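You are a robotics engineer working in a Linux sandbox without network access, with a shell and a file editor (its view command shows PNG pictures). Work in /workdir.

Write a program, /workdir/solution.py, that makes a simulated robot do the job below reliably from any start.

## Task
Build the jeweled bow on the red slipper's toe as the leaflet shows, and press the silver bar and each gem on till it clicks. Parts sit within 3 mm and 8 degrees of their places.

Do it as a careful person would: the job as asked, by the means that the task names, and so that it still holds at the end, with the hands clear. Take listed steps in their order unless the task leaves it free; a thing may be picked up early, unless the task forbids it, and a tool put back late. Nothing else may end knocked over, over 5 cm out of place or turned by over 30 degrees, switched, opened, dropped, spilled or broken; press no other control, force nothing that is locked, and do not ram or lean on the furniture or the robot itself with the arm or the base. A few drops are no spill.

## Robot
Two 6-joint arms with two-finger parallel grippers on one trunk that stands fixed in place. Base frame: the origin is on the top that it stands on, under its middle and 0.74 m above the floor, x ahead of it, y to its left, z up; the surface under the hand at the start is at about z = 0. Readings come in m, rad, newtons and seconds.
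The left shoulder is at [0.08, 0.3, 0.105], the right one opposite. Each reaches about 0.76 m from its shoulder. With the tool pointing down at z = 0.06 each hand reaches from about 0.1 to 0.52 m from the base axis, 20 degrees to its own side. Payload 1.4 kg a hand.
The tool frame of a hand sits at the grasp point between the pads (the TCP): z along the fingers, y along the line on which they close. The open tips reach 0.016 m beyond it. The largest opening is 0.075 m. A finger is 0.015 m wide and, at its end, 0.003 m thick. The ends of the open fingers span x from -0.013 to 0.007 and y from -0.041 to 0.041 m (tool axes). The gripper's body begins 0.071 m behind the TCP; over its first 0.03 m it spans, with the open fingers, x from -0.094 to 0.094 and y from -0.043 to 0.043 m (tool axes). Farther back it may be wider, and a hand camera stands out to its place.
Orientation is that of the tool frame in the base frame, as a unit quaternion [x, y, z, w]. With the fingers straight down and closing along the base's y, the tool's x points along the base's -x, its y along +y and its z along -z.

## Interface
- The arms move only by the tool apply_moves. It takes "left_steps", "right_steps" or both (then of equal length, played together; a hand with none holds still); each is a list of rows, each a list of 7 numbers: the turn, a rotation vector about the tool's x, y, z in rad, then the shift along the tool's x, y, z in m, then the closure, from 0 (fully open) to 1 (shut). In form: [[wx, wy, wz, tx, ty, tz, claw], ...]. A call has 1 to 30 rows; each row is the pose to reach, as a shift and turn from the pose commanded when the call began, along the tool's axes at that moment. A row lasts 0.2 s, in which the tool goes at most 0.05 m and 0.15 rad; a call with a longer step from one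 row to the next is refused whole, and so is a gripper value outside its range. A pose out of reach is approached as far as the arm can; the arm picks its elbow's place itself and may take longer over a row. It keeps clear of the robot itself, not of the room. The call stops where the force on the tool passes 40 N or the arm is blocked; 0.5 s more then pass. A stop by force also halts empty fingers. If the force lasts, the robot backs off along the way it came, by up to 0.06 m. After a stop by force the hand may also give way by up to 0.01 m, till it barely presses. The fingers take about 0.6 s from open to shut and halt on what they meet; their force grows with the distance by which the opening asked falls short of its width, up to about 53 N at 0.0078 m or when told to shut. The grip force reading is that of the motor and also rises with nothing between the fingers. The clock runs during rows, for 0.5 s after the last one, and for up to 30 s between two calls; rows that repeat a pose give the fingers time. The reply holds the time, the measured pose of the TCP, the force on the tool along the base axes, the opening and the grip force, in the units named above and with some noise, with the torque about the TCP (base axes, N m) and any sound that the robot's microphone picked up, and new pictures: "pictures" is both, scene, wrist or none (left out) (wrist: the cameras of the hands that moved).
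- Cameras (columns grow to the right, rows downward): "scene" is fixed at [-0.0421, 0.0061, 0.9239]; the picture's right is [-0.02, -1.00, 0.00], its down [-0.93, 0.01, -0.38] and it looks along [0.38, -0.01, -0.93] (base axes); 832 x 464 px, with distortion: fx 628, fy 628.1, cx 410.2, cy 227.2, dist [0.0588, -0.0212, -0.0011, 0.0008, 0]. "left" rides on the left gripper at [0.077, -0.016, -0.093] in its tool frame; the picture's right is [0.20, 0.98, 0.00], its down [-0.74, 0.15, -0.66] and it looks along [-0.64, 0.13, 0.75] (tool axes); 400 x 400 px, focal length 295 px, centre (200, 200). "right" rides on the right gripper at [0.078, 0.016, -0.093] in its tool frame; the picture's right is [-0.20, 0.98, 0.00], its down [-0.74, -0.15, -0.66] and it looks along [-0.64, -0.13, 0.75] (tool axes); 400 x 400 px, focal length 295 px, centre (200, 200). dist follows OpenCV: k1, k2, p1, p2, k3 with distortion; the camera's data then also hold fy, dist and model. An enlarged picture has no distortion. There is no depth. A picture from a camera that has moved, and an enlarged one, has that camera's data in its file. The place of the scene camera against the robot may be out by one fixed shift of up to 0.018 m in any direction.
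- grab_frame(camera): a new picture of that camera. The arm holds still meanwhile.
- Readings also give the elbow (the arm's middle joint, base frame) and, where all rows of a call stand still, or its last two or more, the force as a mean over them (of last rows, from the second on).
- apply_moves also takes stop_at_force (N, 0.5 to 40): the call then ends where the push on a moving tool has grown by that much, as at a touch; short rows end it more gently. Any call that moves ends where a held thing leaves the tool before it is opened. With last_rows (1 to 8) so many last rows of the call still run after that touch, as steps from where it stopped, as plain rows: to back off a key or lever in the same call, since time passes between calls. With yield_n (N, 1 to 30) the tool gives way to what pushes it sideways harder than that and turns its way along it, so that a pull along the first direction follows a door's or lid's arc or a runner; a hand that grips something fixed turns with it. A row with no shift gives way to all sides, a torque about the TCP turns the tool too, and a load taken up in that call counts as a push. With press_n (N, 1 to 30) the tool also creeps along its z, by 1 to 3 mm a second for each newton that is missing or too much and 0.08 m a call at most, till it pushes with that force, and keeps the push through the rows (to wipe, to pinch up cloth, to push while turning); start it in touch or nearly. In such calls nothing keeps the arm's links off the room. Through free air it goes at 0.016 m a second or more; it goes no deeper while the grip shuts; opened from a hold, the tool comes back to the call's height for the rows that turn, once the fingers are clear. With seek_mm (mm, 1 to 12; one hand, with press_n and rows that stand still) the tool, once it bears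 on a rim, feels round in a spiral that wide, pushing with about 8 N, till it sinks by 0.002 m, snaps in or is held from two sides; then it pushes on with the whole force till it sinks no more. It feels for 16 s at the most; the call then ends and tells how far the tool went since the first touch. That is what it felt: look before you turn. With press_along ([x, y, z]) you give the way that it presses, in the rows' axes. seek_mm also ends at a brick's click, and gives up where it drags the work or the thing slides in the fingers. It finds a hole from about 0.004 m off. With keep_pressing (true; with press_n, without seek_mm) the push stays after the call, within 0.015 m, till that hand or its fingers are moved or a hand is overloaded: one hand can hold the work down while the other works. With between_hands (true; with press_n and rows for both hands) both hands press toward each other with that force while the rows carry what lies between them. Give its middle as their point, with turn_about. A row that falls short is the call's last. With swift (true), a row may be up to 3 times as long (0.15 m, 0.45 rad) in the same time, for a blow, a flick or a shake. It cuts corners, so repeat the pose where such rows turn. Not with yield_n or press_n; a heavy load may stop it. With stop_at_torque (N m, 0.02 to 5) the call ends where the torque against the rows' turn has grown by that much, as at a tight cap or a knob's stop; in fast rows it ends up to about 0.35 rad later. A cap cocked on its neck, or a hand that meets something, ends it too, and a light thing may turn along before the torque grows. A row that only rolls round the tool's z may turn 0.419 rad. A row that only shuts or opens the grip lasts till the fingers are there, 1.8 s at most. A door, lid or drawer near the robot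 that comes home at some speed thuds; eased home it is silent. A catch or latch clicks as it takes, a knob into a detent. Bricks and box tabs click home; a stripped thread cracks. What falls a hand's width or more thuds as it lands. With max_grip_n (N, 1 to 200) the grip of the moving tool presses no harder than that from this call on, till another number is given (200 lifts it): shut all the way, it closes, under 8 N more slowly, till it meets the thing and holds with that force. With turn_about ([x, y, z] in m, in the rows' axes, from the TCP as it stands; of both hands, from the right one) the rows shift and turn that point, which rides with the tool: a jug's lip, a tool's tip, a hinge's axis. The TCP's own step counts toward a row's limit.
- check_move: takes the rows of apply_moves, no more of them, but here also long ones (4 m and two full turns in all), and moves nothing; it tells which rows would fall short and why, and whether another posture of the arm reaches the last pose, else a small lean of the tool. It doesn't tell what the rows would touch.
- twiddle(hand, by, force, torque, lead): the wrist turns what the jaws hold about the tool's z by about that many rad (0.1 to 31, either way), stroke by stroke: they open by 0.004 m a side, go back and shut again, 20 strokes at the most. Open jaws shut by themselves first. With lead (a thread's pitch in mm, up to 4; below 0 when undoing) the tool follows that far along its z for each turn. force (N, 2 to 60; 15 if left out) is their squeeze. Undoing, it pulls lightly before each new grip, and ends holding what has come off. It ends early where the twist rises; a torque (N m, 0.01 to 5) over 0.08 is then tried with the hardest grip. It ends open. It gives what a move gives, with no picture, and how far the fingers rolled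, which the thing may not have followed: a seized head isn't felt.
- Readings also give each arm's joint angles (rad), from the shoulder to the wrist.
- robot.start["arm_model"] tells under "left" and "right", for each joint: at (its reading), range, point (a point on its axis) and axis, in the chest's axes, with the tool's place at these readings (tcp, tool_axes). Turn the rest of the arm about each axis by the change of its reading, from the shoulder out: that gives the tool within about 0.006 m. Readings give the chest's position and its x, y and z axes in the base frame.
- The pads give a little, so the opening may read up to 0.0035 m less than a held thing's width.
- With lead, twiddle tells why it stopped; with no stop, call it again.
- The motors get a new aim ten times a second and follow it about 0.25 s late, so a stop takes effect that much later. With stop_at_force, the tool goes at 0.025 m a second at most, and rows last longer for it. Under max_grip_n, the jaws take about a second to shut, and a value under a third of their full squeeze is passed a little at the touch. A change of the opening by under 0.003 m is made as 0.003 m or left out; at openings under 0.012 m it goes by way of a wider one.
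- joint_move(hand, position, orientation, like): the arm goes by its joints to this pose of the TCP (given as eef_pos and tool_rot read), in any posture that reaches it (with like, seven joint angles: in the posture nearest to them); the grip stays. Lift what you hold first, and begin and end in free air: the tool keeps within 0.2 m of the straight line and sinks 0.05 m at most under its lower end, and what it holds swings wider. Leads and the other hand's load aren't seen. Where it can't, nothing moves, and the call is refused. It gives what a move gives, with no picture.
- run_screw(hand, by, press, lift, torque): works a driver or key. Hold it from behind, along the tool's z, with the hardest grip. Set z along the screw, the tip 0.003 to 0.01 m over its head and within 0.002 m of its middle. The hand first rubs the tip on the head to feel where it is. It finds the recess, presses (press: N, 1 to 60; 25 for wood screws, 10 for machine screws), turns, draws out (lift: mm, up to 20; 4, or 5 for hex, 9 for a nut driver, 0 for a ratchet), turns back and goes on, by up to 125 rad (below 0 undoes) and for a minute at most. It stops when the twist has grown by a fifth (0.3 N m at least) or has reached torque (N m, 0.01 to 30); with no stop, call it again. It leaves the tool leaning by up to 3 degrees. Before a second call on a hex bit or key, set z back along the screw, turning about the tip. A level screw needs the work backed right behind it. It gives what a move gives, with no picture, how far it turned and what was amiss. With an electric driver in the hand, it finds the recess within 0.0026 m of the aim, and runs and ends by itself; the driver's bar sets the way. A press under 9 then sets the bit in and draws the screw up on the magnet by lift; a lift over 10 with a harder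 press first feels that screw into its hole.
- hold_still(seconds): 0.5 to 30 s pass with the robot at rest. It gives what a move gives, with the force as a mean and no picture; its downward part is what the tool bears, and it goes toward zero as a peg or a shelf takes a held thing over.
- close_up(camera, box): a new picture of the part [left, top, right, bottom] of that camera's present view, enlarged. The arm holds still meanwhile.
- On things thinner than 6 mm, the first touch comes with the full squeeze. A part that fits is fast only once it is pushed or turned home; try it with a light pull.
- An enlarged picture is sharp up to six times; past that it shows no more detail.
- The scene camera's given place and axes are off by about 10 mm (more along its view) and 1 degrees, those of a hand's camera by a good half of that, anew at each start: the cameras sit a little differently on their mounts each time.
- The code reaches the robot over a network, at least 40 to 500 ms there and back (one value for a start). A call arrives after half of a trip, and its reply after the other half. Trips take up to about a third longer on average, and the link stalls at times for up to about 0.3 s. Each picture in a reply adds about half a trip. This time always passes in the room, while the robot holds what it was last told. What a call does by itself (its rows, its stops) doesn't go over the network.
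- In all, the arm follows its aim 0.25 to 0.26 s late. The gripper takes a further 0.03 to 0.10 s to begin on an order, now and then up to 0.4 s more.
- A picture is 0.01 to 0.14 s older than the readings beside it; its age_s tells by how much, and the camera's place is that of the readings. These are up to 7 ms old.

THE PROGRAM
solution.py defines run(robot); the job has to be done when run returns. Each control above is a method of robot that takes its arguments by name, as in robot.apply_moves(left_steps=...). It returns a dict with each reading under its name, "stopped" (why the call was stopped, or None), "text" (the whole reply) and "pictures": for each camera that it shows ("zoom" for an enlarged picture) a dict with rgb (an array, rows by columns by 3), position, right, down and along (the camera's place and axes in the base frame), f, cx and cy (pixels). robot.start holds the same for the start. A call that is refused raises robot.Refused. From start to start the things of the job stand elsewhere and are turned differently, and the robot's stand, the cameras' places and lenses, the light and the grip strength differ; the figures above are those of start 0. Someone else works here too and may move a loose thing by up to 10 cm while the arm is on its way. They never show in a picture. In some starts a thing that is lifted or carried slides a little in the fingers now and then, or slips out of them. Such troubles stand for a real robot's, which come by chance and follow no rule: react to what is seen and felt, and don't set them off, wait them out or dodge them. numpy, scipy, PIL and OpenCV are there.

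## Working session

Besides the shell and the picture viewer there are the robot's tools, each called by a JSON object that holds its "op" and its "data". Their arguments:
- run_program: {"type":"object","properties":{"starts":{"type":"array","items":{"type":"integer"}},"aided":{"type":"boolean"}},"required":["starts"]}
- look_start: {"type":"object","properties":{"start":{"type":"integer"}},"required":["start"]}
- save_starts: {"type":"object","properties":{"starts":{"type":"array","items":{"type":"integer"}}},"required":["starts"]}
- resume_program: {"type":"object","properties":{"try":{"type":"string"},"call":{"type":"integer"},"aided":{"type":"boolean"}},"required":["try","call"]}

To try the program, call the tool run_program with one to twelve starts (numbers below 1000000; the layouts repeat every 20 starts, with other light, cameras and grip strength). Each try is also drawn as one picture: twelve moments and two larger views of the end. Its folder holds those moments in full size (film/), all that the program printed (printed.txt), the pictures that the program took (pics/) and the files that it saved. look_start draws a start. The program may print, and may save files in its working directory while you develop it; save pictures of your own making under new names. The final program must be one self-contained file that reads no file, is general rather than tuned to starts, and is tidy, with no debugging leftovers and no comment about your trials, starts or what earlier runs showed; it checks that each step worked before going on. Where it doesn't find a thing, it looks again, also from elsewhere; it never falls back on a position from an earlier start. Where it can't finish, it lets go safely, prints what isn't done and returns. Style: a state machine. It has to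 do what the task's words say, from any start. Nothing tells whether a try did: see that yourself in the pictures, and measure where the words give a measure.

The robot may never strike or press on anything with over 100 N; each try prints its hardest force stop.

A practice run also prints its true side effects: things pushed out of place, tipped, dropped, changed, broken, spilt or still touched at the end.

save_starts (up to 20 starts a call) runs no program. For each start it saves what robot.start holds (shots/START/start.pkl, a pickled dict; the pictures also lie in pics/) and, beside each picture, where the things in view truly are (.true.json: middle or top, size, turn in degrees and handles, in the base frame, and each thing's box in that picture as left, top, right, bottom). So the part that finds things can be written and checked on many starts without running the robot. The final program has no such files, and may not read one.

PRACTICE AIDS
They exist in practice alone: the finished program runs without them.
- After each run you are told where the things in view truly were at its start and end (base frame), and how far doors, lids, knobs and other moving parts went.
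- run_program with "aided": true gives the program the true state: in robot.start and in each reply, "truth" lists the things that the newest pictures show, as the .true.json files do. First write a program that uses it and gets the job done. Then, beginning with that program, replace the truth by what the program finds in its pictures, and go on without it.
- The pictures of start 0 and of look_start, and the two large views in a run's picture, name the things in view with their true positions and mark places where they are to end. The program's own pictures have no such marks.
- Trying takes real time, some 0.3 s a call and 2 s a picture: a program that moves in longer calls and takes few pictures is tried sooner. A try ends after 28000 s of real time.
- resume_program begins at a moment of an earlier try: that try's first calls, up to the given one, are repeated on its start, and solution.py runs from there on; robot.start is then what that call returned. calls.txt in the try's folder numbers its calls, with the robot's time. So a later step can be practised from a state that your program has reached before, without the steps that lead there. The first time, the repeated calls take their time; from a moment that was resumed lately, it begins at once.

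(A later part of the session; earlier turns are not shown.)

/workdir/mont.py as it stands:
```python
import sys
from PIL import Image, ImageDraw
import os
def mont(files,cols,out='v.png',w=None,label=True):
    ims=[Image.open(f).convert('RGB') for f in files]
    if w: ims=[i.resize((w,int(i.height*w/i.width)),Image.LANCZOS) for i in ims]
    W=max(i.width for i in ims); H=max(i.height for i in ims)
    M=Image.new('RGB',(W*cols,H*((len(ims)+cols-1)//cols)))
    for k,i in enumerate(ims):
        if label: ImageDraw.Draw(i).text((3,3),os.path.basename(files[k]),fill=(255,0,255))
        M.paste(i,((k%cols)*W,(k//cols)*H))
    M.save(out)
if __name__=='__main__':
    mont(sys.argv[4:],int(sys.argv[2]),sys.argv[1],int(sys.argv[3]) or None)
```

View /workdir/runs/052_start3020/film.png

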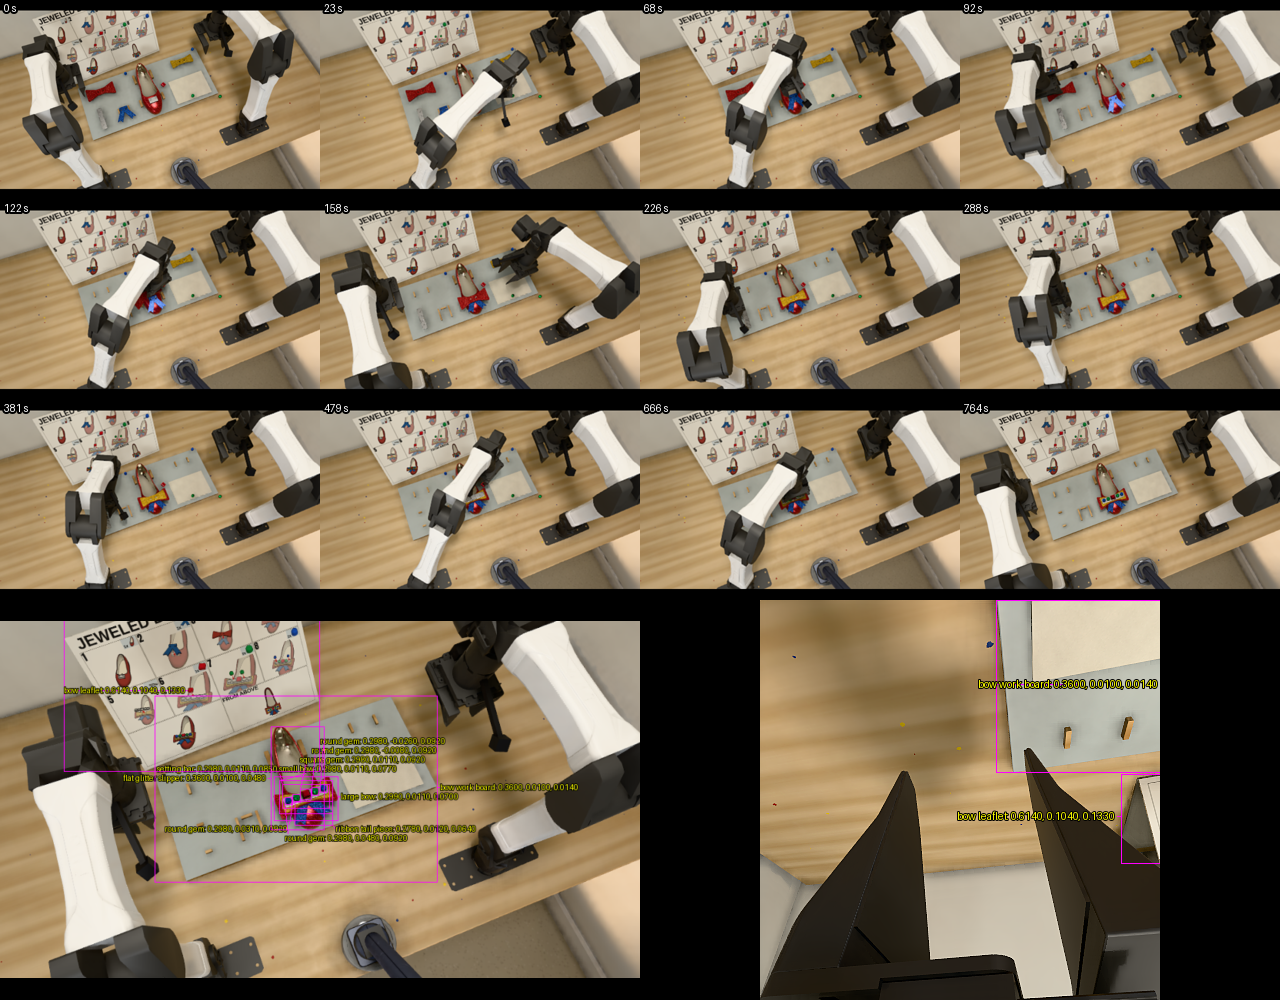

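```bash
cd /workdir && for d in runs/051_* runs/052_*; do echo "$d: $(cat $d/printed.txt | tr '\n' '|' | cut -c1-250)"; done; grep -n -i -E "left the tool|thud" runs/052_start3020/calls.txt | cut -c1-260; grep -l -i "thud" runs/051_*/calls.txt runs/052_*/calls.txt; head -5 runs/052_start3020/calls.txt | cut -c1-200
```

```text
runs/051_start3000: 
runs/051_start3001: 
runs/051_start3002: 
runs/051_start3003: 
runs/051_start3004: 
runs/051_start3005: 
runs/051_start3006: 
runs/051_start3007: 
runs/051_start3008: 
runs/051_start3009: 
runs/051_start3010: 
runs/051_start3011: 
runs/052_start3012: 
runs/052_start3013: Setback: the green gem is not where it was|
runs/052_start3014: 
runs/052_start3015: 
runs/052_start3016: 
runs/052_start3017: 
runs/052_start3018: 
runs/052_start3019: 
runs/052_start3020: Setback: the left arm was stopped: stopped in row 5 (left hand): the held thing left the tool; the commanded pose is now the measured one|Setback: the right arm has no free way|
runs/052_start3021: 
runs/052_start3022: 
runs/052_start3023: 
1 0.2 s close_up
2 5.6 s apply_moves
3 7.7 s apply_moves
4 7.8 s close_up
5 9.5 s apply_moves
```

```bash
cd /workdir && ls runs/052_start3020/film; awk '$2>215 && $2<400' runs/052_start3020/calls.txt | tr '\n' ';' | cut -c1-2500; echo; ls runs/052_start3020/pics | sed -n 1,200p | tr '\n' ' ' | cut -c1-3000
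```

```text
00_0s.png
01_23s.png
02_68s.png
03_92s.png
04_122s.png
05_158s.png
06_226s.png
07_288s.png
08_381s.png
09_479s.png
10_666s.png
11_764s.png
82 215.4 s check_move;83 218.7 s apply_moves;84 221.8 s apply_moves;85 223.1 s apply_moves;86 224.8 s apply_moves;87 225.9 s apply_moves;88 228.2 s apply_moves;89 228.6 s close_up;90 232.9 s close_up;91 239.0 s apply_moves;92 239.6 s close_up;93 243.6 s close_up;94 250.8 s apply_moves;95 251.2 s close_up;96 255.9 s close_up;97 259.5 s apply_moves;98 259.9 s close_up;99 266.0 s close_up;100 269.4 s apply_moves;101 269.8 s close_up;102 275.6 s close_up;103 278.3 s apply_moves;104 278.8 s close_up;105 287.6 s apply_moves;106 288.1 s close_up;107 296.0 s apply_moves;108 296.4 s close_up;109 311.3 s apply_moves;110 311.7 s close_up;111 316.0 s apply_moves;112 320.3 s apply_moves;113 320.7 s close_up;114 326.3 s close_up;115 332.2 s apply_moves;116 332.6 s close_up;117 334.5 s close_up;118 342.5 s apply_moves;119 342.9 s close_up;120 361.7 s apply_moves;121 362.1 s close_up;122 368.2 s check_move;123 371.7 s apply_moves;124 374.8 s apply_moves;125 377.9 s apply_moves;126 381.0 s apply_moves;127 384.1 s apply_moves;128 387.4 s apply_moves;129 390.7 s apply_moves;130 393.9 s apply_moves;131 395.2 s apply_moves;132 398.7 s apply_moves;

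000_left.json 000_left.png 000_right.json 000_right.png 000_scene.json 000_scene.png 001_zoom.json 001_zoom.png 005_zoom.json 005_zoom.png 006_left.json 006_left.png 007_left.json 007_left.png 009_left.json 009_left.png 011_left.json 011_left.png 013_left.json 013_left.png 015_left.json 015_left.png 016_zoom.json 016_zoom.png 019_left.json 019_left.png 020_zoom.json 020_zoom.png 032_left.json 032_left.png 034_zoom.json 034_zoom.png 043_left.json 043_left.png 045_zoom.json 045_zoom.png 046_left.json 046_left.png 048_zoom.json 048_zoom.png 064_left.json 064_left.png 065_zoom.json 065_zoom.png 073_left.json 073_left.png 074_zoom.json 074_zoom.png 077_right.json 077_right.png 078_right.json 078_right.png 079_right.json 079_right.png 082_right.json 082_right.png 083_right.json 083_right.png 085_zoom.json 085_zoom.png 093_right.json 093_right.png 094_zoom.json 094_zoom.png 103_right.json 103_right.png 104_zoom.json 104_zoom.png 106_left.json 106_left.png 108_zoom.json 108_zoom.png 116_left.json 116_left.png 117_zoom.json 117_zoom.png 118_zoom.json 118_zoom.png 119_left.json 119_left.png 121_zoom.json 121_zoom.png 122_zoom.json 122_zoom.png 123_left.json 123_left.png 124_zoom.json 124_zoom.png 125_zoom.json 125_zoom.png 127_left.json 127_left.png 128_zoom.json 128_zoom.png 129_zoom.json 129_zoom.png 130_left.json 130_left.png 131_zoom.json 131_zoom.png 133_zoom.json 133_zoom.png 134_left.json 134_left.png 135_zoom.json 135_zoom.png 136_left.json 136_left.png 138_zoom.json 138_zoom.png 139_left.json 139_left.png 140_zoom.json 140_zoom.png 141_left.json 141_left.png 143_zoom.json 143_zoom.png 145_left.json 145_left.png 146_zoom.json 146_zoom.png 147_zoom.json 147_zoom.png 148_left.json 148_left.png 150_zoom.json 150_zoom.png 151_zoom.json 151_zoom.png 152_left.json 152_left.png 153_zoom.json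 153_zoom.png 154_left.json 154_left.png 156_zoom.json 156_zoom.png 171_left.json 171_left.png 172_zoom.json 172_zoom.png 176_left.json 176_left.png 177_zoom.json 177_zoom.png 178_left.json 178_left.png 179_zoom.json 179_zoom.png 189_left.json 189_left.png 190_zoom.json 190_zoom.png 201_left.json 201_left.png 202_left.json 202_left.png 203_zoom.json 203_zoom.png 204_left.json 204_left.png 205_zoom.json 205_zoom.png 213_left.json 213_left.png 214_zoom.json 214_zoom.png 215_zoom.json 215_zoom.png 225_right.json 225_right.png 226_zoom.json 226_zoom.png 227_right.json 227_right.png 228_zoom.json 228_zoom.png 236_right.json 236_right.png 237_zoom.json 237_zoom.png 238_zoom.json 238_zoom.png 247_right.json 247_right.png 249_zoom.json 249_zoom.png 250_right.json 250_right.png 251_zoom.json 251_zoom.png 260_right.json 260_right.png 262_zoom.json 262_zoom.png 263_zoom.json 263_zoom.png 273_left.json 273_left.png 
```

```bash
cd /workdir/runs/052_start3020 && python3 ../../mont.py /tmp/m3020.png 5 300 pics/106_left.png pics/108_zoom.png pics/116_left.png pics/117_zoom.png pics/119_left.png pics/123_left.png pics/127_left.png pics/130_left.png pics/134_left.png pics/136_left.png pics/139_left.png pics/141_left.png pics/145_left.png pics/148_left.png pics/152_left.png pics/154_left.png pics/171_left.png pics/176_left.png pics/178_left.png pics/189_left.png; ls -la /tmp/m3020.png
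```

```text
-rw-r--r-- 1 agent agent 2302553 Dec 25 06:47 /tmp/m3020.png
```

View /tmp/m3020.png

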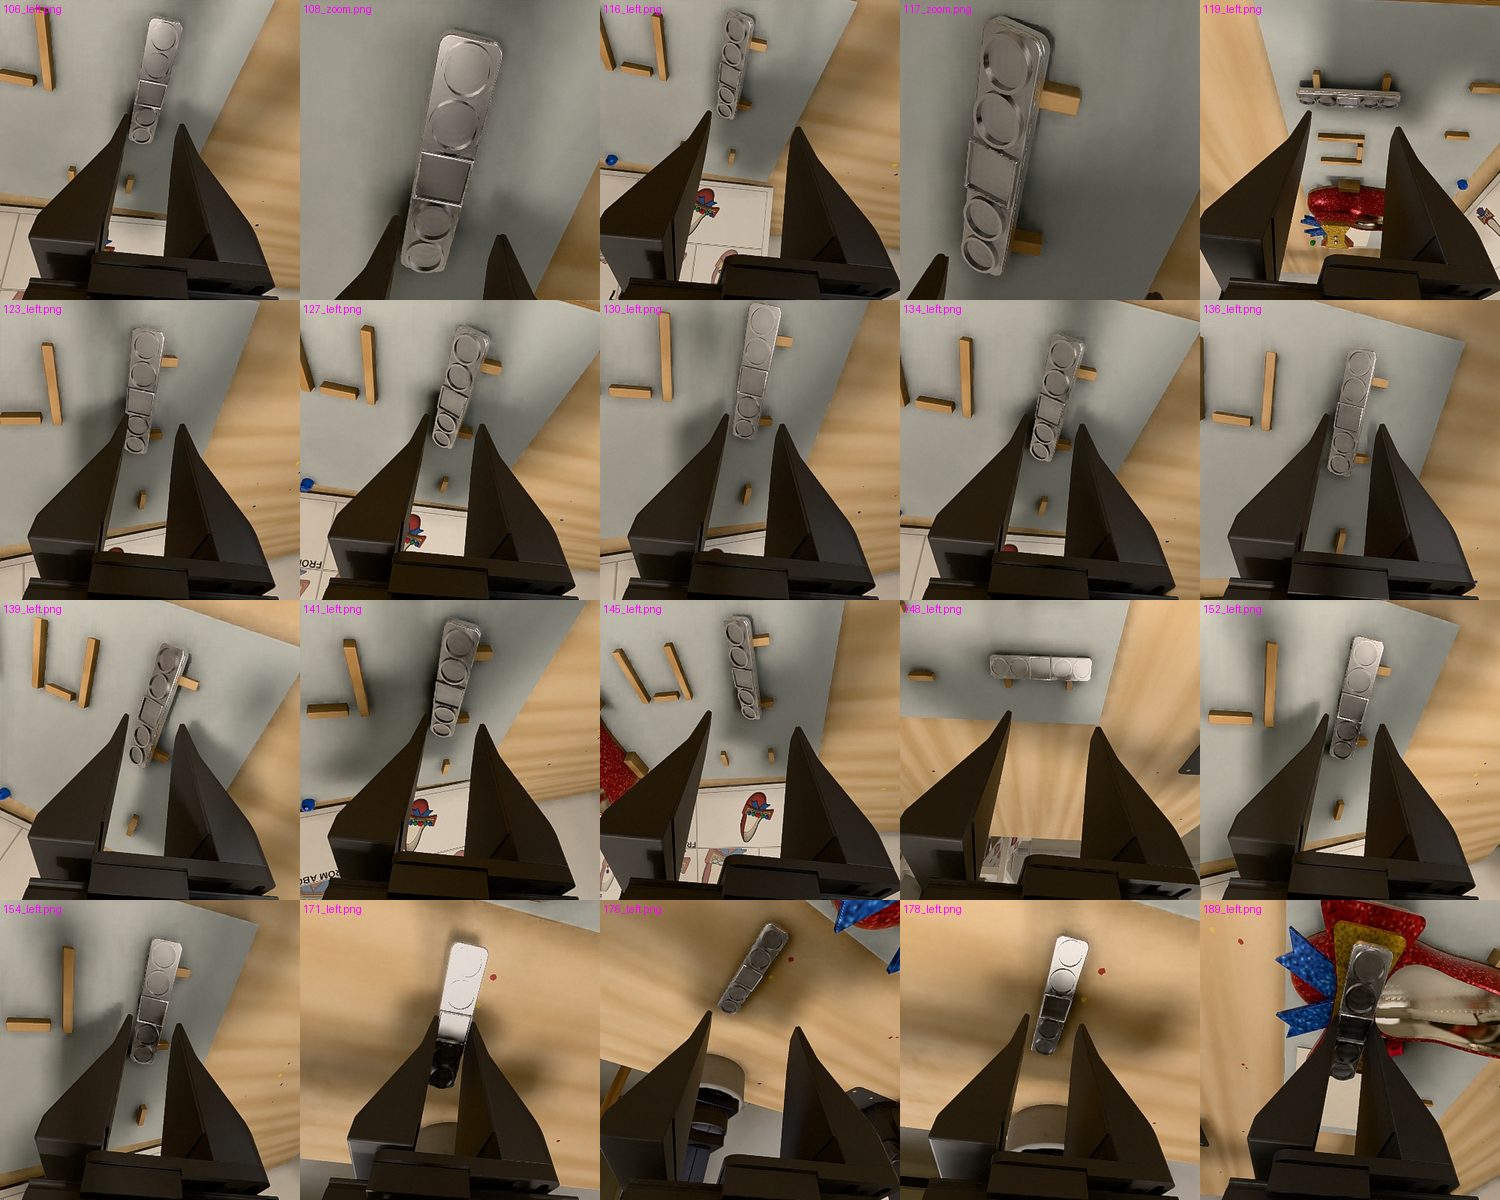

